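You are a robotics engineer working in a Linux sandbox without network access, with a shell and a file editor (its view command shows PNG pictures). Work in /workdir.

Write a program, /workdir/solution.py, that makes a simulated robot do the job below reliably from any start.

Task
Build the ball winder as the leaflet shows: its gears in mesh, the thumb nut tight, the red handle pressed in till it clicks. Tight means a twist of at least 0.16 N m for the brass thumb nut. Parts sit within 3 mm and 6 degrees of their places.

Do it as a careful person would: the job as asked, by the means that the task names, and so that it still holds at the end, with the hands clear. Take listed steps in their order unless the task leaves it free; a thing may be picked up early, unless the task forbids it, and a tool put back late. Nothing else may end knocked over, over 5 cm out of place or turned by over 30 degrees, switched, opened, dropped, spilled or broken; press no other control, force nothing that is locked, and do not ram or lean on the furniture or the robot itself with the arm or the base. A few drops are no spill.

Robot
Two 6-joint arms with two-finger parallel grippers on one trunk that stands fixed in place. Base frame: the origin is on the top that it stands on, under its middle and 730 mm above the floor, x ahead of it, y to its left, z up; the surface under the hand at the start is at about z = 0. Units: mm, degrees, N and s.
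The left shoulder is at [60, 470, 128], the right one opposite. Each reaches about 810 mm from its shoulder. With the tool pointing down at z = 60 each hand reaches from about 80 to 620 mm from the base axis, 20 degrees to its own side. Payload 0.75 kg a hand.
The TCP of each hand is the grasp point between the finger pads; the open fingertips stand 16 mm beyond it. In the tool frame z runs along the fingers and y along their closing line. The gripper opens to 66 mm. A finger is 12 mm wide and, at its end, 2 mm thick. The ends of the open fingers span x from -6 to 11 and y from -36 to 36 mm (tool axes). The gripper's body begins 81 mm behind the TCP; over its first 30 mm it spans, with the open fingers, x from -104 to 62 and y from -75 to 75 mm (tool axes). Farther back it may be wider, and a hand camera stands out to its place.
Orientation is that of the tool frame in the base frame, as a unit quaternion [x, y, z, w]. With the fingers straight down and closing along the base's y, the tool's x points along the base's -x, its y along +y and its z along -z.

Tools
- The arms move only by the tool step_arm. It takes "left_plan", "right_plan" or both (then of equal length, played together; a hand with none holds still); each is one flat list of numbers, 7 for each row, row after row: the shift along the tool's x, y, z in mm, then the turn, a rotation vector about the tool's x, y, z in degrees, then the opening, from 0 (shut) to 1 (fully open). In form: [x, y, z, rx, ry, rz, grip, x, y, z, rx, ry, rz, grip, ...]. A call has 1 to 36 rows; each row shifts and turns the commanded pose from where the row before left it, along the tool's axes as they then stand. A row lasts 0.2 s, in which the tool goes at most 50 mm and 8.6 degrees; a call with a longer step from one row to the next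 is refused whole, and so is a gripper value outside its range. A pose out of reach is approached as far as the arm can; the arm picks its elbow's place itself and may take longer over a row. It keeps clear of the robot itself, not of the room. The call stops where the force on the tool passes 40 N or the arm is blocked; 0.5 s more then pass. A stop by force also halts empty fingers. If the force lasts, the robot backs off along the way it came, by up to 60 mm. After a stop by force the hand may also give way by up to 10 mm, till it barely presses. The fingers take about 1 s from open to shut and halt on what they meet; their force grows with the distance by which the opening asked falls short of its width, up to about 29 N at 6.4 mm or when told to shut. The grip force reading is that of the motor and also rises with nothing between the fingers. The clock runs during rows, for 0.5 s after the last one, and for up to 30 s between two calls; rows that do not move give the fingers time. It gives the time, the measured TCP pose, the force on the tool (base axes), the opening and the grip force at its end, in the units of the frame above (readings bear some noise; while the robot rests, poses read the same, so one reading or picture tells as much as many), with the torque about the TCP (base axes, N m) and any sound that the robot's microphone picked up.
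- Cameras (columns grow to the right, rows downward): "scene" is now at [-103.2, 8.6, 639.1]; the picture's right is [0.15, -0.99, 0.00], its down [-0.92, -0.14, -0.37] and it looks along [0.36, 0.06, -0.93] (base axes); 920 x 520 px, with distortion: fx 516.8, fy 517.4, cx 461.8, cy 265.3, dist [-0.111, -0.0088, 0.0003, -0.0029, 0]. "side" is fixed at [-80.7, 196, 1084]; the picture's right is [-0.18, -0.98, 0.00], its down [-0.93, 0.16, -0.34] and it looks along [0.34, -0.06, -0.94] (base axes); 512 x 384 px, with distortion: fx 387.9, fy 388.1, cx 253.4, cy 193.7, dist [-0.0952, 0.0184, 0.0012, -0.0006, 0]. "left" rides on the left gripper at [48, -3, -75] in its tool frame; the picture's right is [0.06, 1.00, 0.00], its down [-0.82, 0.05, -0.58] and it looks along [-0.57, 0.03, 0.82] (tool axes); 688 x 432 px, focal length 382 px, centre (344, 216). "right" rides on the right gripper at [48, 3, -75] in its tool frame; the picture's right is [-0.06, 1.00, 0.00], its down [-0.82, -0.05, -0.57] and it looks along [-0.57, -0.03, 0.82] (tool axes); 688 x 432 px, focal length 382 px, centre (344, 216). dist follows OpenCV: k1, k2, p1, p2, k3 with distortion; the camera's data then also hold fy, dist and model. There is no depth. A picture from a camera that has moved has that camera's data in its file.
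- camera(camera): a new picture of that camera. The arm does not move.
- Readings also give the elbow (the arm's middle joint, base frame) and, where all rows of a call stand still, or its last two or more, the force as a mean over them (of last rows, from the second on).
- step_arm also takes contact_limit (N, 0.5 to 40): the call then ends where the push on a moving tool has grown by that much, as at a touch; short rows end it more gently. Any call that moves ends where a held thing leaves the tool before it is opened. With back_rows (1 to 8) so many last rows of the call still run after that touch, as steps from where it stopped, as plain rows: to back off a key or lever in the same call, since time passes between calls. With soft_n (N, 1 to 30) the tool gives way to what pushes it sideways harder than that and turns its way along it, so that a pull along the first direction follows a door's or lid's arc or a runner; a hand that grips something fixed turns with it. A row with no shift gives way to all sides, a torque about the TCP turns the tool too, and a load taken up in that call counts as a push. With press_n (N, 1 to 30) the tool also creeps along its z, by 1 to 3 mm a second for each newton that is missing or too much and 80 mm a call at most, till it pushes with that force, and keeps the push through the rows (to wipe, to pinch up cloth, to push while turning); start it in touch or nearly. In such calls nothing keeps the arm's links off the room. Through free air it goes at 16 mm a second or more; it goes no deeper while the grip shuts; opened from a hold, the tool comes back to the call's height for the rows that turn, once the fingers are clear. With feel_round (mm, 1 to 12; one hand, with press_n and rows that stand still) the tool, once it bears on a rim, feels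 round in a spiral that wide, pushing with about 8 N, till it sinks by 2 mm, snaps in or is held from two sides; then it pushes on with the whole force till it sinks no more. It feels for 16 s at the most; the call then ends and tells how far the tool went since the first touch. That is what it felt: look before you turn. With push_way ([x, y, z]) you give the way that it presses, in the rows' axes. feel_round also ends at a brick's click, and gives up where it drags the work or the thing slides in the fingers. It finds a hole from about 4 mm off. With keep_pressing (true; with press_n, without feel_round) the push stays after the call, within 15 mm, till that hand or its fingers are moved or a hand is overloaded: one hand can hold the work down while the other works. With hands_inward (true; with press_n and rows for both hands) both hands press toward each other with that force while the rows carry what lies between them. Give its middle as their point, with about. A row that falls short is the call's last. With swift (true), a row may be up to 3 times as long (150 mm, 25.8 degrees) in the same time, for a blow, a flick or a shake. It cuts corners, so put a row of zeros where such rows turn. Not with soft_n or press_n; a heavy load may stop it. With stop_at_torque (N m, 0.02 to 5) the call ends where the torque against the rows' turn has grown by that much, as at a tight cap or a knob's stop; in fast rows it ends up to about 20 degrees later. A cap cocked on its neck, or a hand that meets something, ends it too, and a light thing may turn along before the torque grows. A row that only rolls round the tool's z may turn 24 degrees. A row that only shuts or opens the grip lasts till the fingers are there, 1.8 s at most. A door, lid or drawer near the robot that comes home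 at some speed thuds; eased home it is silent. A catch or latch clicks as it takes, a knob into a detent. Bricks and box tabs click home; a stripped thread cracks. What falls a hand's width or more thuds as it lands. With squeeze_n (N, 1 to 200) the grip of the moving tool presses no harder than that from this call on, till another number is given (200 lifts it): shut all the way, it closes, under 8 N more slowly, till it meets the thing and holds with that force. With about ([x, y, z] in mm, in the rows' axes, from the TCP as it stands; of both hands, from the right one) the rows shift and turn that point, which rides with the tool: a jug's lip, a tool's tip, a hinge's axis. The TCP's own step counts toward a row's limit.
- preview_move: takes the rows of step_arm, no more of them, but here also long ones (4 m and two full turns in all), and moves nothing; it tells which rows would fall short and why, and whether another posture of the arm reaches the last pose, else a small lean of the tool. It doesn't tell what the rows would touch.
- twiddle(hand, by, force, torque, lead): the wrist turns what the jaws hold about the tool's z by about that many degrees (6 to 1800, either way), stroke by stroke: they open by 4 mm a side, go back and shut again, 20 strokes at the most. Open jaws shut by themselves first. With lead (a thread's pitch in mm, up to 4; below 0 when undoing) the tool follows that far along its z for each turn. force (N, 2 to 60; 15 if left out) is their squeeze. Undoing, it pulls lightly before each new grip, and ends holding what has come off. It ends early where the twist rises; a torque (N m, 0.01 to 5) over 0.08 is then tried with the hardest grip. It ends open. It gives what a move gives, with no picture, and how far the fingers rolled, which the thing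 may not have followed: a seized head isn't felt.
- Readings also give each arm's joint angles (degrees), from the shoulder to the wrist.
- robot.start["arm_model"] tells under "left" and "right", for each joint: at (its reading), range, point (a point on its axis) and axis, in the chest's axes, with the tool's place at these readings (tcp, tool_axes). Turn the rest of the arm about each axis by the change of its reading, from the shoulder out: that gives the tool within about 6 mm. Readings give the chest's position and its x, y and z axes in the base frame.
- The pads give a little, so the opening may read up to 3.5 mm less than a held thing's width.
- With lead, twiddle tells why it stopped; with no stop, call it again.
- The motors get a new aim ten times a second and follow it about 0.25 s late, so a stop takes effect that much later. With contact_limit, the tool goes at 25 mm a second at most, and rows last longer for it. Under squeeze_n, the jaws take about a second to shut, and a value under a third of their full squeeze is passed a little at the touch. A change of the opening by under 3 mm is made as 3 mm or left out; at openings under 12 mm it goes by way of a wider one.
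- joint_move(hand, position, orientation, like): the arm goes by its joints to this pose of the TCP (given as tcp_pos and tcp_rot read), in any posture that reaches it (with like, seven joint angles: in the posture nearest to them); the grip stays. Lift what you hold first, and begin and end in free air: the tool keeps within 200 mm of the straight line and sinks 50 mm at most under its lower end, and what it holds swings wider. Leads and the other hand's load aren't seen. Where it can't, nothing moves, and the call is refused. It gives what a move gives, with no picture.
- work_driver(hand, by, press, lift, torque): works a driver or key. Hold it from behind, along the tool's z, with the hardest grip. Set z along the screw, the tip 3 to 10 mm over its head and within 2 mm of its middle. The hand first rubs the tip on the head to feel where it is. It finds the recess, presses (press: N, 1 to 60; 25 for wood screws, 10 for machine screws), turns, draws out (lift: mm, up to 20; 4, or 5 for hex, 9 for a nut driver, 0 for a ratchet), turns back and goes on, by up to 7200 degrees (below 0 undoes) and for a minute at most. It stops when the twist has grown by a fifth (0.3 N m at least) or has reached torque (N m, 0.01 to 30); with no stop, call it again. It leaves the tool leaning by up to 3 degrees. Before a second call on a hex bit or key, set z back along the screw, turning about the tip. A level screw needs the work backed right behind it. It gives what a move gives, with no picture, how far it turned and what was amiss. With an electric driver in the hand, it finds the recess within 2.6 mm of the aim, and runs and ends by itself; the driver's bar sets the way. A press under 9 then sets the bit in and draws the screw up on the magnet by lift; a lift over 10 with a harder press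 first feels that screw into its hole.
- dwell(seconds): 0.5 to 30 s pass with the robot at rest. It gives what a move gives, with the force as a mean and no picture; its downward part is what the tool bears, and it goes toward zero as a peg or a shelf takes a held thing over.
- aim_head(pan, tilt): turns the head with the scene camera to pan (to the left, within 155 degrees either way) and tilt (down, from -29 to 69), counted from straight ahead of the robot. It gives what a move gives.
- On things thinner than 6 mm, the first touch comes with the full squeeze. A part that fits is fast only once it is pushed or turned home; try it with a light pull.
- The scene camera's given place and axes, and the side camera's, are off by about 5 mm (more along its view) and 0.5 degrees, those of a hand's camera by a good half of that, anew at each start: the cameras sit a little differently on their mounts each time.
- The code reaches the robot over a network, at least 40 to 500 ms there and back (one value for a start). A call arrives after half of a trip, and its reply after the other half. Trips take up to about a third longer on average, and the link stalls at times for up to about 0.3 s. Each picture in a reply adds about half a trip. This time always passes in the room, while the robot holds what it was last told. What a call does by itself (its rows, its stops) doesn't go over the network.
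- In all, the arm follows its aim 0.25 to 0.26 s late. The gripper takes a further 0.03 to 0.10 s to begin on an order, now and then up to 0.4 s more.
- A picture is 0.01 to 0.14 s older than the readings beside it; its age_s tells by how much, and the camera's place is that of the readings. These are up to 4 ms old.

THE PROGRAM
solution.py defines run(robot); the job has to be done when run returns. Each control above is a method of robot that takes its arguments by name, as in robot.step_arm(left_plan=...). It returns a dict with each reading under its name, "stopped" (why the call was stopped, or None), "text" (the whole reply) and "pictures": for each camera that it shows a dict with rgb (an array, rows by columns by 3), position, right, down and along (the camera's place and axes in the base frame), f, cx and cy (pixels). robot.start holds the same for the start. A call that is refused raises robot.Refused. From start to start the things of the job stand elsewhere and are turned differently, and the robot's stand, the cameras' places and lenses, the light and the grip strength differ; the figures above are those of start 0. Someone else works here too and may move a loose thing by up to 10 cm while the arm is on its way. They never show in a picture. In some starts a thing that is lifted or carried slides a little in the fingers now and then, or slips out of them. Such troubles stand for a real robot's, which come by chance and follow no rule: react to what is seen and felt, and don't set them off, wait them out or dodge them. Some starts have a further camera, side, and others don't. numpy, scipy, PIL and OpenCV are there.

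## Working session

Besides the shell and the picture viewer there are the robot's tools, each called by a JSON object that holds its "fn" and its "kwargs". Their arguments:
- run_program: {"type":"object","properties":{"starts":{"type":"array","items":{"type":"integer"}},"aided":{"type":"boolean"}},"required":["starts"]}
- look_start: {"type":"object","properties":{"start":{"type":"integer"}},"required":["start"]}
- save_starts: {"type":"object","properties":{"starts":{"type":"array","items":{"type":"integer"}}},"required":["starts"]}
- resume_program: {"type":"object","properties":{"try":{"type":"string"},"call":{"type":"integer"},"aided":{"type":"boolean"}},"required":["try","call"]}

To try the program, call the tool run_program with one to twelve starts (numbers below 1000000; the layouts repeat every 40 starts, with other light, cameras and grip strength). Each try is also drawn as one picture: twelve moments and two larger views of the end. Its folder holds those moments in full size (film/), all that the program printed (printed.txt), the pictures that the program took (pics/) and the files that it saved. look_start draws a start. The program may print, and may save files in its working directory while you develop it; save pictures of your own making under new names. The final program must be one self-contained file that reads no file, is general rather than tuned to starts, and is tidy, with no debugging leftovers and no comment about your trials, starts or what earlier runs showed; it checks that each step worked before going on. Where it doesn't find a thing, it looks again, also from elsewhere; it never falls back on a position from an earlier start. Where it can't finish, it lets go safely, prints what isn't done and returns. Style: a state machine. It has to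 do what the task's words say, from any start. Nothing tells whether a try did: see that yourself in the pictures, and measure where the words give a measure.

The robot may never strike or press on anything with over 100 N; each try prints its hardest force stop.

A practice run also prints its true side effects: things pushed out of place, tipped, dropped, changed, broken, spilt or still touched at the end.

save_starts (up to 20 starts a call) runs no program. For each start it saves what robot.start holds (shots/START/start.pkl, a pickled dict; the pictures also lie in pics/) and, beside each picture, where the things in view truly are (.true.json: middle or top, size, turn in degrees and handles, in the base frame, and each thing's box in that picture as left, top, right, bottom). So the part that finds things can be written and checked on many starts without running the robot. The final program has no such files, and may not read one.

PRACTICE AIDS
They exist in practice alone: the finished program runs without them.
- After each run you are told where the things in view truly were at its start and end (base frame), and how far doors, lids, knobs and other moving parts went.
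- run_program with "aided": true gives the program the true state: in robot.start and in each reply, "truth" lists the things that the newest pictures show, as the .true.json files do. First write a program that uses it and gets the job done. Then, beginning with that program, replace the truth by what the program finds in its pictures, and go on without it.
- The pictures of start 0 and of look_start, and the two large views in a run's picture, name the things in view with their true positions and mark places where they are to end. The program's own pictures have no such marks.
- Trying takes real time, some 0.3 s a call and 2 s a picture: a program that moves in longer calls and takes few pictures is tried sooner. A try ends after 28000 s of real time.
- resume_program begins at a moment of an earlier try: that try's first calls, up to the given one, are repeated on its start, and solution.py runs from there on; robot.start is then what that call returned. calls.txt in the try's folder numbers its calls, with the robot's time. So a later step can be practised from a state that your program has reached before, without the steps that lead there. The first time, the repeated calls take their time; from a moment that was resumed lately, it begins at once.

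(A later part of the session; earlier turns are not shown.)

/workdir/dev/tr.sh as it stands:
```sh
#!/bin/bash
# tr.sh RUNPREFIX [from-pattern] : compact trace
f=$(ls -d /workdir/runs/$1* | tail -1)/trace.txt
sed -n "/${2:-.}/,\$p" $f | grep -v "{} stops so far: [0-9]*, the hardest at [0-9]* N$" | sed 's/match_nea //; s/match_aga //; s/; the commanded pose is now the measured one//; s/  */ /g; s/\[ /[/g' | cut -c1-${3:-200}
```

```bash
cd /workdir; dev/tr.sh 018_start22 "== approach.*crank" 130 | grep -v "find_part handle\|find_part yarn\|glide to" | sed -n 1,100p
```

```text
== approach [85] t=133.3 real=171 crank wheel right
 [87] pic 30 r LOOSE d=0.0/0.0 at [150.9 -83.3 95.5] w 48.0
 crank wheel q0.81 [148.7 -84.6 8.4] tilt 0.2 yaw 10.1
 [88] settle 0x [0.7 -1.4 -1.7] F [2.5, 2.6, 6.1]
 [89] pic 31 r LOOSE d=0.0/0.0 at [150.7 -84.1 63.2] w 48.0
 crank wheel q0.74 [148.4 -84.3 8.2] tilt 0.4 yaw 10.1
== take [89] t=140.0 real=177 crank wheel right
 [94] settle 3x [1. -0.5 0.5] F [-4.5, -5.9, -2.6]
 [97] pic 32 r LOOSE d=0.0/0.0 at [149.3 -84.9 66.3] w 26.8
 crank wheel q0.83 [148.9 -85.7 35.8] tilt 0.5 yaw 10.6
== route [97] t=148.9 real=185 crank wheel right
== align [97] t=148.9 real=185 crank wheel right
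 [99] pic 33 r d=1.0/0.2 at [1.4 -72.6 135.2] w 26.6
 crank wheel q0.27 [1.7 -72.7 103.9] tilt 0.8 yaw -3.6
 SETBACK the crank wheel does not show in the fingers
== recover [99] t=152.8 real=190 crank wheel right
 [101] pic 34 overview True [-0.3 0.1 0. ]
 [102] pic 35 r d=0.2/0.1 at [1.3 -72.6 134.9] w 26.6
 crank wheel q0.27 [1.5 -72.8 103.4] tilt 0.5 yaw -3.9
 SETBACK the crank wheel does not show in the fingers
== recover [102] t=154.1 real=193 crank wheel right
 [104] pic 36 overview True [-0.3 0. 0. ]
 [105] pic 37 r d=0.2/0.0 at [1.1 -74.1 131.7] w 26.6
 crank wheel q0.37 [-1. -73.1 101.9] tilt 1.7 yaw -2.2
== route [105] t=155.7 real=196 crank wheel right
== align [105] t=155.7 real=196 crank wheel right
 [107] pic 38 r d=0.2/0.0 at [0.9 -76. 133.4] w 26.6
 crank wheel q0.33 [-0.5 -75.5 103.8] tilt 0.6 yaw -3.1
 [109] pic 39 r d=0.2/0.0 at [1.5 -75.4 125.8] w 26.6
 crank wheel q0.33 [0.3 -74.4 96.3] tilt 0.4 yaw -2.9
== enter [109] t=158.8 real=201 crank wheel right
 [153] pic 40 r d=0.1/0.1 at [0.4 -73.4 106. ] w 26.6
 crank wheel q0.23 [0.5 -73.7 75.2] tilt 0.3 yaw -2.9
 SETBACK the crank wheel does not show in the fingers
== recover [153] t=217.7 real=292 crank wheel right
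 [155] pic 41 overview True [-0.2 0.2 0. ]
== set_down [155] t=219.4 real=295 crank wheel right
 [158] settle 1x [0.1 -1.2 -0.6] F [6.0, 8.1, 13.1]
== survey [160] t=230.9 real=315 crank wheel right
 [162] pic 42 overview True [-0.2 0.4 0. ]
 find_part crank wheel q0.74 [128.2 19.7 9. ] tilt 0.1 yaw 2.0
 find_part thumb nut q0.74 [164.8 183.3 7.1] tilt 16.5 yaw 90.2
== search [162] t=235.9 real=320 crank wheel right
 [164] pic 43 l d=0.2/0.1 at [115.2 15.8 118.5] w 65.5
 find_part crank wheel q0.89 [127.8 19.4 9. ] tilt 0.2 yaw 2.0
== choose [164] t=241.0 real=324 crank wheel right
== approach [165] t=246.1 real=328 crank wheel right
 [167] pic 44 r d=2.1/0.2 at [124.7 22.9 89.5] w 46.6
 crank wheel q0.79 [127.6 19.4 9.4] tilt 0.2 yaw 1.9
 [168] settle 0x [-0.1 0.8 -0.4] F [1.7, 3.6, 5.2]
 [169] pic 45 r d=0.4/0.1 at [128.1 21.5 63. ] w 46.6
 crank wheel q0.76 [127.7 19.5 9.5] tilt 0.3 yaw 1.9
== take [169] t=252.5 real=334 crank wheel right
 [171] settle 0x [-0.5 -0.4 -0.4] F [1.6, 5.4, 5.9]
 [174] pic 46 r LOOSE d=0.0/0.0 at [128.4 19.4 64.9] w 26.6
 crank wheel q0.77 [127.8 17.6 34.8] tilt 0.4 yaw 2.2
== route [174] t=258.4 real=341 crank wheel right
== align [174] t=258.4 real=341 crank wheel right
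 [176] pic 47 r d=0.0/0.0 at [1.1 -73.5 137.6] w 26.6
 crank wheel q0.73 [0. -74.3 107.2] tilt 0.7 yaw -15.1
 [178] pic 48 r d=0.0/0.0 at [0.6 -73.9 124.9] w 26.6
 crank wheel q0.74 [-0.5 -75. 94.5] tilt 0.2 yaw -15.1
== enter [178] t=264.0 real=350 crank wheel right
 [184] pic 49 r d=0.7/0.0 at [1. -74.6 105.2] w 26.6
 crank wheel q0.71 [-0.1 -75.7 74.7] tilt 0.1 yaw -14.9
== lower [184] t=271.0 real=360 crank wheel right
 [191] pic 50 r d=1.3/0.2 at [0.9 -73.3 69.6] w 26.6
 crank wheel q0.68 [-0.6 -74.7 39.7] tilt 0.7 yaw -14.9
== release [191] t=279.6 real=383 crank wheel right
== verify [193] t=282.9 real=388 crank wheel right
 [194] pic 51 r d=0.4/0.1 at [5.9 -76.8 110.4] w 46.6
 crank wheel q0.69 [-0.6 -74.9 39.1] tilt 0.2 yaw -15.8
== survey [194] t=282.9 real=389 thumb nut right
 [196] pic 52 overview True [-0.1 0.4 0. ]
 find_part thumb nut q0.74 [164.7 183.5 7.1] tilt 16.4 yaw 90.2
== choose [196] t=287.5 real=392 thumb nut right
== approach [196] t=287.5 real=395 thumb nut left
 [199] pic 53 l d=0.9/0.2 at [168.6 182.8 75.1] w 46.5
 thumb nut q0.69 [167.9 184.3 3.7] tilt 18.9 yaw 91.1
 [200] settle 0x [-0.2 0.4 -0.9] F [1.2, -2.6, 5.0]
 [201] pic 54 l d=0.2/0.2 at [170.5 184.2 46.1] w 46.5
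 thumb nut q0.72 [167.2 184.1 2. ] tilt 18.9 yaw 91.9
== take [201] t=303.9 real=409 thumb nut left
 [203] settle 0x [0. 0.1 -0. ] F [0.9, -2.1, 4.9]
 [206] pic 55 l d=0.6/0.1 at [169.1 187. 50. ] w 25.9
 thumb nut q0.69 [166.7 184.8 30.9] tilt 18.0 yaw 92.8
== route [206] t=311.0 real=415 thumb nut left
== align [206] t=311.0 real=415 thumb nut left
 [207 t=314.2] step_arm {} heard: thud / stopped in row 8 (left hand): the held thing left the tool
 SETBACK the left arm was stopped: stopped in row 8 (left hand): the held thing left the tool
== recover [207] t=314.2 real=419 thumb nut left
== survey [209] t=317.1 real=421 thumb nut left
 [212] pic 56 overview True [-0.2 0.4 0. ]
 find_part thumb nut q0.43 [171.5 92.8 11.7] tilt 43.3 yaw -0.7
== search [212] t=326.2 real=428 thumb nut left
 [214] pic 57 l d=0.3/0.1 at [156.2 82.6 122.6] w 66.0
 find_part thumb nut q0.54 [181.8 78.2 11.2] tilt 90.6 yaw -147.8
== choose [214] t=330.8 real=432 thumb nut left
 SETBACK there is no way to grasp the thumb nut
== recover [214] t=330.8 real=432 thumb nut left
```

```bash
cd /workdir; dev/tr.sh 018_start15 "== take .108" 130 | grep -v "find_part handle\|find_part yarn\|glide to" | sed -n 1,22p; python dev/show.py 018_start22 "[31,32,33,37,55,57]" 3 0.9
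```

```text
== take [108] t=166.5 real=212 crank wheel right
 [110] settle 0x [-0.1 -1. -0.2] F [0.4, 1.7, 5.6]
 [113] pic 32 r d=0.1/0.1 at [-83.5 -243.3 67.9] w 27.0
 crank wheel q0.69 [-78.5 -245.7 37.4] tilt 7.9 yaw -90.0
== route [113] t=172.2 real=218 crank wheel right
== align [113] t=172.2 real=218 crank wheel right
 [115] pic 33 r d=0.6/0.1 at [-1. -73.7 131.2] w 26.6
 crank wheel q0.22 [-2.8 -75.7 99.9] tilt 1.0 yaw -156.5
 SETBACK the crank wheel does not show in the fingers
== recover [115] t=177.6 real=225 crank wheel right
 [117] pic 34 overview True [-0.2 -0.1 0.1]
 [118] pic 35 r d=0.2/0.1 at [0.1 -73.5 131.2] w 26.6
 crank wheel q0.25 [-2.2 -75.7 100.1] tilt 1.5 yaw -156.6
 SETBACK the crank wheel does not show in the fingers
== recover [118] t=178.9 real=228 crank wheel right
 [120] pic 36 overview True [-0.2 -0.1 0.1]
 [121] pic 37 r d=0.3/0.1 at [0.2 -73.6 131. ] w 26.6
 crank wheel q0.25 [-1.9 -75.5 99.6] tilt 1.2 yaw -156.4
 SETBACK the crank wheel does not show in the fingers
== recover [121] t=180.3 real=231 crank wheel right
 [123] pic 38 overview True [-0.2 -0.1 0.1]
== set_down [123] t=181.7 real=234 crank wheel right
```

View /workdir/view/a.png

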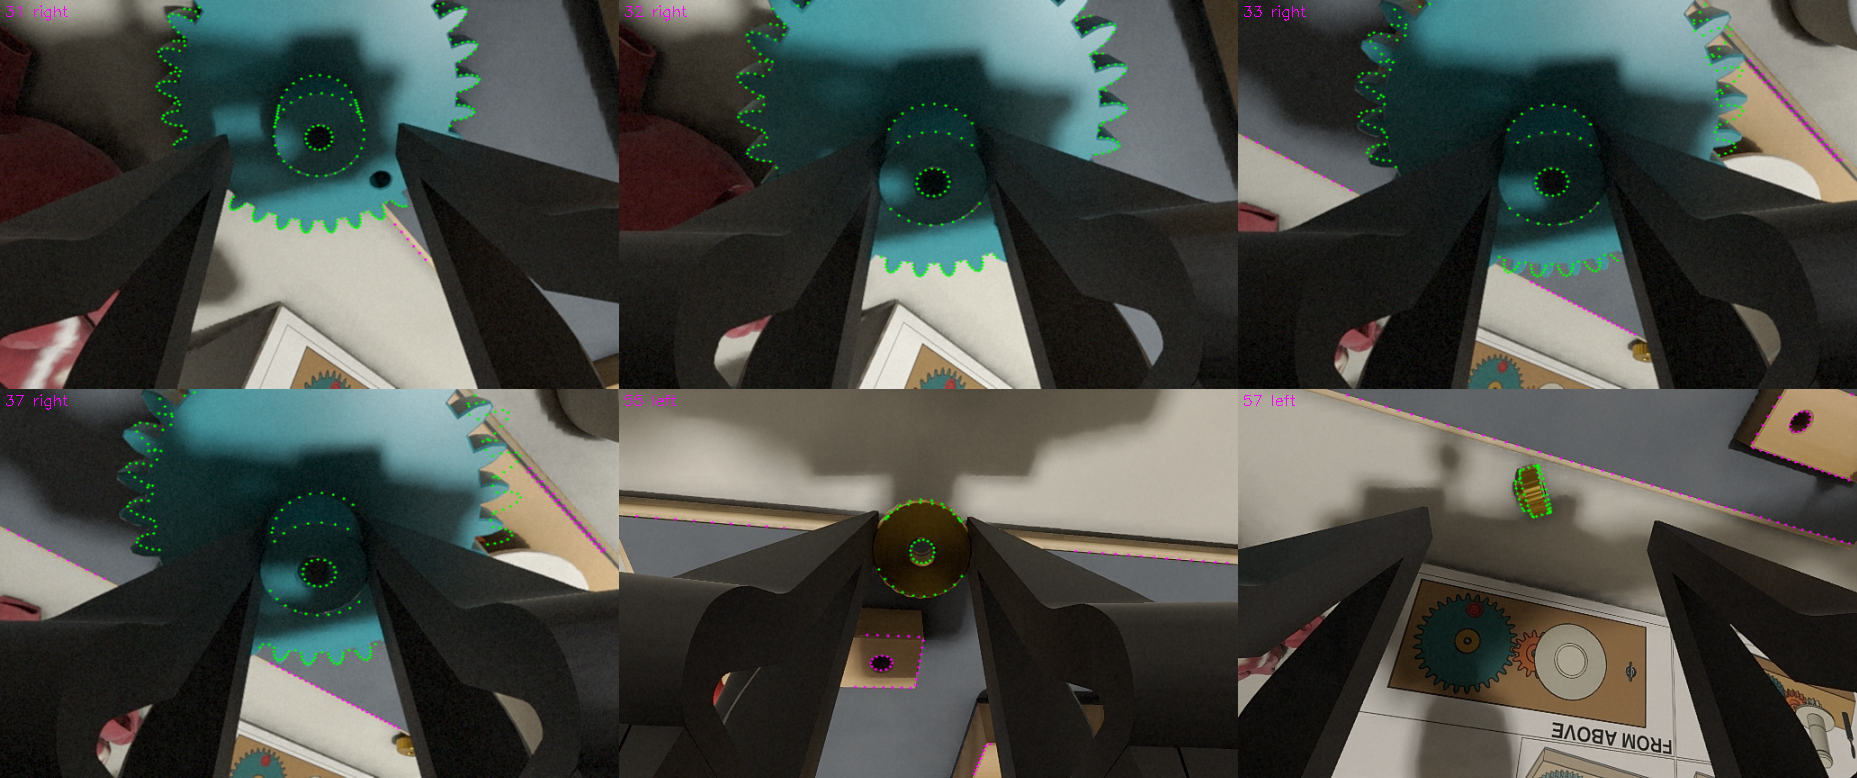

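```bash
cd /workdir && wc -l src/*.py && cat src/0_head.py src/a_geometry.py src/b_edges.py
```

```text
   17 src/0_head.py
   79 src/a_geometry.py
  217 src/b_edges.py
  174 src/c_things.py
  256 src/d_sight.py
  104 src/e_arm.py
  230 src/f_hand.py
   97 src/g_bench.py
  240 src/h_plans.py
  529 src/i_job.py
 1943 total
"""Builds the ball winder: gear, spindle, crank wheel, thumb nut, handle and yarn guide.

Lengths are in mm and angles in degrees. Poses are 4 x 4 matrices in the kit's frame, whose
origin lies on the table under the middle of the winder's base, with y along the base.
"""
from collections import namedtuple
from contextlib import suppress
from functools import cached_property

import cv2
import numpy as np
from scipy.linalg import block_diag
from scipy.spatial.transform import Rotation

UP = np.array([0.0, 0.0, 1.0])
FULL_OPENING = 66.0
TIGHT_TWIST = 0.16
# ---------------------------------------------------------------- poses

def unit(v):
    v = np.asarray(v, float)
    return v / np.maximum(np.linalg.norm(v, axis=-1, keepdims=True), 1e-12)


def frame(shift=(0, 0, 0), turn=(0, 0, 0)):
    """A 4 x 4 pose from a shift in mm and a rotation vector in degrees."""
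    pose = np.eye(4)
    pose[:3, :3] = cv2.Rodrigues(np.radians(np.asarray(turn, float)))[0]
    pose[:3, 3] = shift
    return pose


def inverse(pose):
    back = np.eye(4)
    back[:3, :3] = pose[:3, :3].T
    back[:3, 3] = -pose[:3, :3].T @ pose[:3, 3]
    return back


def carry(pose, points):
    return np.asarray(points, float) @ pose[:3, :3].T + pose[:3, 3]


def turn_of(pose):
    return Rotation.from_matrix(pose[:3, :3]).as_rotvec(degrees=True)


def twist_of(pose):
    return np.r_[pose[:3, 3], turn_of(pose)]


def nudged(pose, twist):
    """The pose shifted and turned along its own axes."""
    return pose @ frame(twist[:3], twist[3:])


def shifted(pose, shift):
    """The pose shifted along the outer axes."""
    return frame(shift) @ pose


def raised(pose, level):
    """The pose lifted to a level, if it lies below that."""
    return shifted(pose, max(level - pose[2, 3], 0) * UP)


def backed(pose, distance):
    """The pose drawn back along its own z."""
    return pose @ frame(-distance * UP)


def wrap(angle, period=360.0):
    return (angle + period / 2) % period - period / 2


def bearing(v):
    return float(np.degrees(np.arctan2(v[1], v[0])))


def heading(angle):
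    return np.array([np.cos(np.radians(angle)), np.sin(np.radians(angle)), 0.0])


def angle_between(a, b):
    return float(np.degrees(np.arccos(np.clip(unit(a) @ unit(b), -1, 1))))


def swing(a, b):
    """The shortest turn that takes direction a to direction b."""
    return frame(turn=unit(np.cross(a, b)) * angle_between(a, b))


def hand_pose(place, yaw, tilt=0.0, roll=0.0):
    """Fingers down, the hand camera looking towards yaw; tilt lifts its view."""
    return (frame(place, (0, 0, yaw)) @ frame(turn=(0, -tilt, 0))
            @ frame(turn=(roll, 0, 0)) @ np.diag([-1.0, 1, -1, 1]))
# ---------------------------------------------------------------- outlines
# An outline is an array with a row for each sample of an edge: its point, its
# direction, the way out of the face, and the face's colour against what is
# beside it (all zero: any contrast will do).

ANY = (0.0, 0.0, 0.0)
DARK = (-0.58, -0.58, -0.58)
LIGHT = (0.58, 0.58, 0.58)
WARM = (0.62, 0.15, -0.77)
TEAL = (-0.82, 0.38, 0.44)
RED = (0.82, -0.41, -0.41)
ORANGE = (0.72, -0.05, -0.69)
WHITE = (0.1, 0.4, 0.9)


def samples(points, along, out, tone):
    return np.hstack([np.broadcast_to(np.asarray(column, float), np.shape(points))
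                      for column in (points, along, out, tone)])


def line(a, b, out, tone, step=4.0):
    a, b = np.asarray(a, float), np.asarray(b, float)
    count = max(int(np.linalg.norm(b - a) / step), 1)
    share = (np.arange(count)[:, None] + 0.5) / count
    return samples(a + share * (b - a), unit(b - a), out, tone)


def ring(centre, radius, tone, count=24):
    angle = np.arange(count) * 2 * np.pi / count
    out = np.c_[np.cos(angle), np.sin(angle), 0 * angle]
    return samples(np.asarray(centre, float) + radius * out, np.cross(UP, out), out, tone)


def rectangle(half_x, half_y, z, tone, step=4.0):
    corners = np.array([[half_x, half_y, z], [-half_x, half_y, z],
                        [-half_x, -half_y, z], [half_x, -half_y, z]])
    return np.vstack([line(a, b, unit(np.cross(b - a, UP)), tone, step)
                      for a, b in zip(corners, np.roll(corners, -1, 0))])


def flanks(eye, low, high, tone, step=3.0, axis=(0.0, 0.0)):
    """The two outlines of a cone from low to high, each (radius, z), seen from eye."""
    (r0, z0), (r1, z1) = low, high
    foot = np.array([axis[0], axis[1], 0.0])
    eye = eye - foot
    radius = r0 + (r1 - r0) * (eye[2] - z0) / (z1 - z0)
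    distance = np.hypot(eye[0], eye[1])
    if abs(radius) > 0.9 * distance:
        return np.zeros((0, 12))
    spread = np.degrees(np.arccos(radius / distance))
    outs = [heading(bearing(eye) + side * spread) for side in (-1, 1)]
    return np.vstack([line(foot + r0 * out + z0 * UP, foot + r1 * out + z1 * UP, out, tone, step)
                      for out in outs])


def moved(pose, outline):
    turned = outline[:, :9].reshape(-1, 3, 3) @ pose[:3, :3].T
    turned[:, 0] += pose[:3, 3]
    return np.hstack([turned.reshape(-1, 9), outline[:, 9:]])


class Shot:
    """A picture with its lens; `blocked` marks the pixels that the fingers cover."""

    def __init__(self, picture):
        self.rgb = cv2.GaussianBlur(picture["rgb"].astype(np.float32), (0, 0), 0.7)
        self.height, self.width = self.rgb.shape[:2]
        self.focal = np.array([picture["f"], picture.get("fy", picture["f"])], float)
        self.centre = np.array([picture["cx"], picture["cy"]], float) - 0.5
        self.dist = np.asarray(picture.get("dist", np.zeros(5)), float)
        u, _, v = np.linalg.svd(np.c_[picture["right"], picture["down"], picture["along"]])
        self.pose = frame(picture["position"])
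        self.pose[:3, :3] = u @ v
        self.blocked = np.zeros((self.height, self.width), np.uint8)
        self.anchored = False

    def project(self, points):
        """Pixels of points given in the camera's own frame."""
        flat = points[..., :2] / np.maximum(points[..., 2:], 5.0)
        if self.dist.any():
            k1, k2, p1, p2, k3 = self.dist
            x, y = flat[..., 0], flat[..., 1]
            r2 = np.minimum(x * x + y * y, 1.6)
            gain = 1 + r2 * (k1 + r2 * (k2 + r2 * k3))
            flat = np.stack([x * gain + 2 * p1 * x * y + p2 * (r2 + 2 * x * x),
                             y * gain + p1 * (r2 + 2 * y * y) + 2 * p2 * x * y], -1)
        return flat * self.focal + self.centre

    def pixels(self, points):
        return self.project(carry(inverse(self.pose), points))

    def rays(self, pixels):
        flat = (np.asarray(pixels, float).reshape(-1, 1, 2) - self.centre) / self.focal
        flat = cv2.undistortPoints(flat, np.eye(3), self.dist).reshape(-1, 2)
        return np.c_[flat, np.ones(len(flat))] @ self.pose[:3, :3].T

    def on_level(self, pixels, z):
        rays, eye = self.rays(pixels), self.pose[:3, 3]
        return eye + rays * ((z - eye[2]) / np.minimum(rays[:, 2], -0.05))[:, None]

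    def sees(self, points, margin=3):
        u, v = np.round(self.project(points)).astype(int).T
        seen = ((points[:, 2] > 20) & (u >= margin) & (u < self.width - margin)
                & (v >= margin) & (v < self.height - margin))
        seen[seen] = self.blocked[v[seen], u[seen]] == 0
        return seen

    def colours(self, pixels):
        grid = pixels.reshape(len(pixels), -1, 2).astype(np.float32)
        found = cv2.remap(self.rgb, grid, None, cv2.INTER_LINEAR, borderMode=cv2.BORDER_REPLICATE)
        return found.reshape(pixels.shape[:-1] + (3,))

    def across(self, outline):
        """Pixels of an outline (camera frame), with the normals that point out of its faces."""
        at = self.project(outline[:, :3])
        along = unit(self.project(outline[:, :3] + 0.1 * outline[:, 3:6]) - at)
        out = self.project(outline[:, :3] + 0.1 * outline[:, 6:9]) - at
        normal = np.c_[along[:, 1], -along[:, 0]]
        return at, normal * np.where(np.sum(normal * out, 1) < 0, -1, 1)[:, None]

    def contrast(self, outline, reach):
        """How well each offset along the normals shows the edge, and the colour steps there."""
        at, normal = self.across(outline)
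        steps = np.arange(-reach - 2, reach + 3)[None, :, None]
        track = at[:, None] + steps * normal[:, None]
        side = np.c_[-normal[:, 1], normal[:, 0]][:, None]
        colour = sum(self.colours(track + k * side) for k in (-1.3, 0, 1.3)) / 3
        level = np.log(colour + 10)
        rise = level[:, :-2] - level[:, 2:]
        tone = outline[:, None, 9:]
        score = np.where(tone.any(2), np.sum(rise * tone, 2), 0.6 * np.linalg.norm(rise, axis=2))
        return at, normal, score, colour[:, :-2] - colour[:, 2:]

    def seek(self, outline, reach):
        """For each sample: the nearest edge's pixel, the normal, and how clear it is (0 to 1)."""
        at, normal, score, steps = self.contrast(outline, reach)
        rows = np.arange(len(at))
        offsets = np.arange(-reach, reach + 1)
        peaks = (score[:, 1:-1] >= score[:, :-2]) & (score[:, 1:-1] >= score[:, 2:])
        best = np.argmax(score[:, 1:-1] * peaks * np.exp(-0.5 * (offsets / (0.7 * reach)) ** 2), 1) + 1
        clear = np.clip((score[rows, best] - 0.025) / 0.06, 0, 1) * peaks[rows, best - 1]
        slope = np.sum(steps * unit(steps[rows, best])[:, None], 2)
        near = np.clip(best[:, None] + np.arange(-1, 2), 1, 2 * reach + 1)
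        best = near[rows, np.argmax(slope[rows[:, None], near], 1)]
        before, top, after = (slope[rows, best + k] for k in (-1, 0, 1))
        fine = np.clip(0.5 * (after - before) / np.maximum(2 * top - before - after, 1e-3), -0.7, 0.7)
        return at + (best - reach - 1 + fine)[:, None] * normal, normal, clear

    def best_shift(self, outline, reach):
        """The shift in pixels that lays an outline best on the picture's edges, and its score."""
        outline = outline[::1 + len(outline) // 150]
        at, normal = self.across(outline)
        offsets = np.arange(-reach, reach + 1, 1 + reach // 12)
        u = np.clip(np.round(at[:, :1]).astype(int) + offsets, 0, self.width - 1)
        v = np.clip(np.round(at[:, 1:]).astype(int) + offsets, 0, self.height - 1)
        slope = self.slope[v[:, :, None], u[:, None, :]]
        weights = (-outline[:, 9:, None] * normal[:, None, :]).reshape(-1, 6).astype(np.float32)
        votes = np.tanh(np.einsum("nvuk,nk->nvu", slope, weights) / 0.1).mean(0)
        votes = votes * (1 - 0.05 * (offsets[:, None] ** 2 + offsets ** 2) / reach ** 2)
        row, column = np.unravel_index(np.argmax(votes), votes.shape)
        return np.array([offsets[column], offsets[row]], float), float(votes[row, column])

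    @cached_property
    def slope(self):
        level = cv2.GaussianBlur(np.log(self.rgb + 10), (0, 0), 1.5)
        slope = np.stack([cv2.Sobel(level, cv2.CV_32F, 1, 0), cv2.Sobel(level, cv2.CV_32F, 0, 1)], -1) / 4
        slope[self.blocked > 0] = 0
        return slope.reshape(self.height, self.width, 6)


def slopes(function, x, step=0.05):
    """A function's value at x and its Jacobian."""
    value = function(x)
    return value, np.stack([(function(x + step * e) - value) / step for e in np.eye(len(x))], -1)


Fit = namedtuple("Fit", "x covariance support count evidence")


def fit_outlines(views, covariance, reaches=(8, 5, 3, 2), search=0):
    """Finds the parameters x (zero before, with this covariance) that lay outlines on edges.

    A view is (shot, place, outline): place(x) is a thing's pose in the camera's frame, and
    outline(pose) gives its unhidden samples. With search, each view is first slid over the picture.
    """
    prior = np.linalg.inv(covariance)
    x = np.zeros(len(prior))
    for reach in ([0] if search else []) + list(reaches):
        rows, misses, clears = [], [], []
        for shot, place, outline in views:
            pose = place(x)
            own = outline(pose)
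            own = own[shot.sees(carry(pose, own[:, :3]))]
            if len(own) < 4:
                continue
            at, jacobian = slopes(lambda y: shot.project(carry(place(y), own[:, :3])), x)
            if reach:
                target, normal, clear = shot.seek(moved(pose, own), reach)
                rows.append(np.einsum("ni,nik->nk", normal, jacobian))
                misses.append(np.sum((target - at) * normal, 1))
                clears.append(clear)
            else:
                shift, _ = shot.best_shift(moved(pose, own), search)
                rows.append(jacobian.reshape(-1, len(x)))
                misses.append(np.tile(shift, len(own)))
                clears.append(np.full(2 * len(own), 1.0 / len(own)))
        if not rows:
            return Fit(x, np.asarray(covariance), 0.0, 0, np.zeros_like(prior))
        rows, misses, clears = np.vstack(rows), np.concatenate(misses), np.concatenate(clears)
        step = np.zeros(len(x))
        for scale in (max(reach, 1) * np.array([1.0, 0.6, 0.4, 0.3, 0.25]) if reach else [1e3]):
            weight = clears / (1 + ((misses - rows @ step) / scale) ** 2) ** 2 / max(reach / 3, 1) ** 2
            evidence = rows.T @ (rows * weight[:, None])
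            step = np.linalg.solve(evidence + prior, rows.T @ (weight * misses) - prior @ x)
        x = x + step
    count = float(np.sum(clears * (np.abs(misses - rows @ step) < 1.0)))
    return Fit(x, np.linalg.inv(evidence + prior), count / len(clears), count, evidence)
```

```bash
cd /workdir && cat src/c_things.py
```

```text
# ---------------------------------------------------------------- solids

Solid = namedtuple("Solid", "pose half round")


def drum(radius, low, high, x=0.0, y=0.0):
    return Solid(frame((x, y, (low + high) / 2)), np.array([radius, radius, (high - low) / 2]), True)


def block(half_x, half_y, low, high, x=0.0, y=0.0):
    return drum(0, low, high, x, y)._replace(half=np.array([half_x, half_y, (high - low) / 2]), round=False)


def placed(pose, solids):
    return [solid._replace(pose=pose @ solid.pose) for solid in solids]


def hidden(solids, points, eye, grow):
    """Which points the solids, grown by so much, hide from the eye."""
    hit = np.zeros(len(points), bool)
    for solid in solids:
        back, half = inverse(solid.pose), np.maximum(solid.half + grow, 0.1)
        start = carry(back, points)
        way = carry(back, eye) - start + 1e-9
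        ends = np.stack([(-half - start) / way, (half - start) / way])
        enter, leave = ends.min(0), ends.max(0)
        if solid.round:
            square = np.sum(way[:, :2] ** 2, 1)
            middle = -np.sum(start[:, :2] * way[:, :2], 1) / square
            rest = middle ** 2 - (np.sum(start[:, :2] ** 2, 1) - half[0] ** 2) / square
            chord = np.sign(rest) * np.sqrt(np.abs(rest))
            enter[:, 0], leave[:, 0] = middle - chord, middle + chord
        hit |= np.maximum(enter.max(1), 0) < np.minimum(leave.min(1), 1)
    return hit


def gaps(solids, points):
    """Each point's distance from the nearest solid, below zero inside."""
    least = np.full(len(points), np.inf)
    for solid in solids:
        own = np.abs(carry(inverse(solid.pose), points))
        if solid.round:
            own[:, 0], own[:, 1] = np.hypot(own[:, 0], own[:, 1]), 0
        over = own - solid.half
        least = np.minimum(least, np.linalg.norm(np.maximum(over, 0), axis=1) + np.minimum(over.max(1), 0))
    return least


# ---------------------------------------------------------------- the kit

BOARD_TOP, BASE_TOP, WASHER_TOP = 9.0, 37.0, 38.5
SPINDLE_Y, GEAR_Y, WHEEL_Y, GUIDE_Y = 45.0, 2.7, -74.6, 120.0
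POST_TOPS = {SPINDLE_Y: 89.5, GEAR_Y: 59.5, WHEEL_Y: 82.0}
BOARD = block(115, 300, 0, BOARD_TOP, 45, -5)
BASE = block(60, 140, BOARD_TOP, BASE_TOP)
HOLDER = block(16, 41, BOARD_TOP, 26.7, 105, 220)
POSTS = [drum(4, BASE_TOP, top, 0, y) for y, top in POST_TOPS.items()]
FIXTURES = [BOARD, BASE, HOLDER]
TABLE = block(2000, 2000, -50, 0)
# Behind the board stand the leaflet, leaning back, and other people's things.
BACKDROP = block(200, 900, -200, 600, 200, 0)._replace(pose=frame((190, 0, 0), (0, 25, 0)) @ frame((200, 0, 200)))
BASE_OUTLINE = np.vstack([rectangle(60, 140, BASE_TOP, (0.8, 0.55, -0.2)), ring((0, GUIDE_Y, BASE_TOP), 4.2, DARK, 16)]
                         + [ring((0, y, WASHER_TOP), 9.1, ANY, 20) for y in POST_TOPS])
BOARD_OUTLINE = np.vstack([moved(frame((45, -5, 0)), rectangle(111, 295.8, BOARD_TOP, DARK, 6.0)),
                           moved(frame((105, 220, 0)), rectangle(16.1, 41.1, 26.6, ANY)),
                           ring((105, 195, 26.6), 4.5, DARK, 12)])


def ground(points):
    """The height of the table, board, base or holder under each point."""
    height = np.zeros(len(points))
    for solid in (BOARD, HOLDER, BASE):
        over = np.all(np.abs(points[:, :2] - solid.pose[:2, 3]) < solid.half[:2], 1)
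        height[over] = solid.pose[2, 3] + solid.half[2]
    return height


# ---------------------------------------------------------------- the parts

def tooth_outline(count, shape, tone):
    """The edge of a gear's face at z = 0; shape lists (radius, half width) from root to tip."""
    edges = [samples([[shape[-1][0], 0, 0]], (0, 1, 0), (1, 0, 0), tone)]
    gap = heading(180 / count)
    edges.append(samples([shape[0][0] * gap], np.cross(UP, gap), gap, tone))
    for side in (1, -1):
        for (r0, w0), (r1, w1) in zip(shape, shape[1:]):
            out = unit([w0 - w1, side * (r1 - r0), 0])
            edges.append(line((r0, side * w0, 0), (r1, side * w1, 0), out, tone, 1.5))
    return np.vstack([moved(frame(turn=(0, 0, 360 * k / count)), np.vstack(edges)) for k in range(count)])


class Part:
    """A turned part: its profile lists (radius, z) from the middle of its foot to its top."""

    def __init__(self, name, tone, profile, holes=(), teeth=0, shape=None):
        self.name, self.tone, self.teeth = name, tone, teeth
        self.body = self
        self.profile = np.array(profile, float)
        self.height = self.profile[-1, 1]
        self.middle = self.height / 2 * UP
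        self.radius = shape[-1][0] if teeth else self.profile[:, 0].max()
        self.walls = [(a, b) for a, b in zip(self.profile, self.profile[1:]) if b[1] > a[1]]
        self.core = [drum(min(a[0], b[0]), a[1], b[1]) for a, b in self.walls]
        self.solids = [drum(max(a[0], b[0]), a[1], b[1]) for a, b in self.walls]
        steps = unit(np.diff(self.profile, axis=0))
        faces = np.c_[steps[:, 1], -steps[:, 0]]
        rims, self.faces, self.corner = [], [], []
        for k, (radius, z) in enumerate(self.profile[1:-1]):
            if teeth and k < 2:
                rim = moved(frame(z * UP), tooth_outline(teeth, shape, tone))
            else:
                rim = ring(z * UP, radius, tone, int(np.clip(2 * radius, 16, 64)))
            rims.append(rim)
            self.faces.append(np.stack([out * rim[:, 6:9] + up * UP for out, up in faces[k:k + 2]], 1))
            self.corner.append(np.full(len(rim), wrap(bearing(steps[k + 1]) - bearing(steps[k]))))
        self.rims, self.faces, self.corner = np.vstack(rims), np.vstack(self.faces), np.concatenate(self.corner)
        self.hull = self.rims[::1 + len(self.rims) // 250, :3]
        self.holes = [(ring((x, 0, z), radius, DARK, 16), 1 if z else -1) for x, z, radius in holes]
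        if teeth:
            self.solids[0] = drum(self.radius, 0, self.profile[2, 1])
            self.walls = self.walls[1:]

    def outline(self, eye):
        """The edges that show from this eye, in the part's own frame."""
        facing = np.einsum("nki,ni->nk", self.faces, eye - self.rims[:, :3]) > 0
        crease = facing.all(1) & (np.abs(self.corner) > 30)
        rims = self.rims.copy()
        rims[crease, 9:] = ANY
        edges = [rims[crease | ((facing[:, 0] != facing[:, 1]) & (self.corner > 0))]]
        edges += [flanks(eye, low, high, self.tone, 2.5) for low, high in self.walls if high[1] - low[1] > 3]
        edges += [hole for hole, side in self.holes if side * (eye[2] - hole[0, 2]) > 20]
        edges = np.vstack(edges)
        return edges[~hidden(self.core, edges[:, :3], eye, -0.3)]

    def resting(self, pose):
        """The pose let down, or raised, until the part touches the ground."""
        hull = carry(pose, self.hull)
        return shifted(pose, np.max(ground(hull) - hull[:, 2]) * UP)


class LoopedPart(Part):
    """A turned part on a steel pin, with a wire loop on top in the plane of its x axis."""

    def __init__(self, name, tone, profile, pin, centre, radius, wire):
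        super().__init__(name, tone, profile)
        self.body = Part(name, tone, [(0, pin)] + [point for point in profile if point[1] >= pin][1:])
        along, across = np.radians(np.mgrid[-60:241:8, -90:91:15]).reshape(2, -1, 1)
        out = np.cos(along) * (1, 0, 0) + np.sin(along) * UP
        self.pin, self.normals = pin, np.cos(across) * out + np.sin(across) * (0, 1, 0)
        self.loop = centre * UP + radius * out + wire * self.normals
        self.solids.append(block(radius + wire, wire, self.height, centre + radius + wire))

    def outline(self, eye):
        edges, views = super().outline(eye), unit(eye - self.loop)
        edges[edges[:, 2] < self.pin - 0.5, 9:] = ANY
        loop = samples(self.loop, unit(np.cross(self.normals, views)), self.normals, ANY)
        return np.vstack([edges, loop[np.abs(np.sum(self.normals * views, 1)) < 0.1]])


GEAR = Part("small gear", ORANGE, [(0, 0), (20.2, 0), (20.2, 12), (11, 12), (11, 22), (0, 22)],
            [(0, 22, 4.15), (0, 0, 4.15)], 14, [(20.2, 2.83), (24, 2.69), (27.5, 1.0)])
WHEEL = Part("crank wheel", TEAL, [(0, 0), (48.1, 0), (48.1, 12), (14, 12), (14, 30), (0, 30)],
             [(0, 30, 4.15), (0, 0, 4.15)], 30, [(48.1, 2.96), (52, 2.42), (55.1, 0.83)])
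NUT = Part("thumb nut", WARM, [(0, 0), (9, 0), (9, 4), (13.3, 4), (13.3, 13.8), (0, 13.8)],
           [(0, 13.8, 3.3), (0, 0, 3.3)])
SPINDLE = Part("spindle", WHITE, [(0, 0), (19, 0), (19, 12), (11, 12), (11, 28), (44.2, 28), (44.2, 32), (18.4, 32),
                                  (17.6, 101.8), (20, 104.3), (20, 111.6), (17, 115), (0, 115)])
HANDLE = Part("handle", RED, [(0, 0), (2.85, 0), (3.75, 0.9), (3.75, 11), (6.35, 11), (5.8, 39.3), (9.35, 52.8),
                              (9.4, 67), (5.95, 71), (0, 71)])
GUIDE = LoopedPart("yarn guide", DARK, [(0, 0), (2.9, 0), (4, 1.2), (4, 16), (6.5, 16), (6.5, 66), (3, 70), (0, 70)],
                   16, 92.9, 9.55, 1.65)
PARTS = [GEAR, SPINDLE, WHEEL, NUT, HANDLE, GUIDE]
PEGS = [HANDLE, GUIDE]
CRANK_RADIUS, WHEEL_FACE, NUT_PITCH = 37.0, 12.0, 1.0
```

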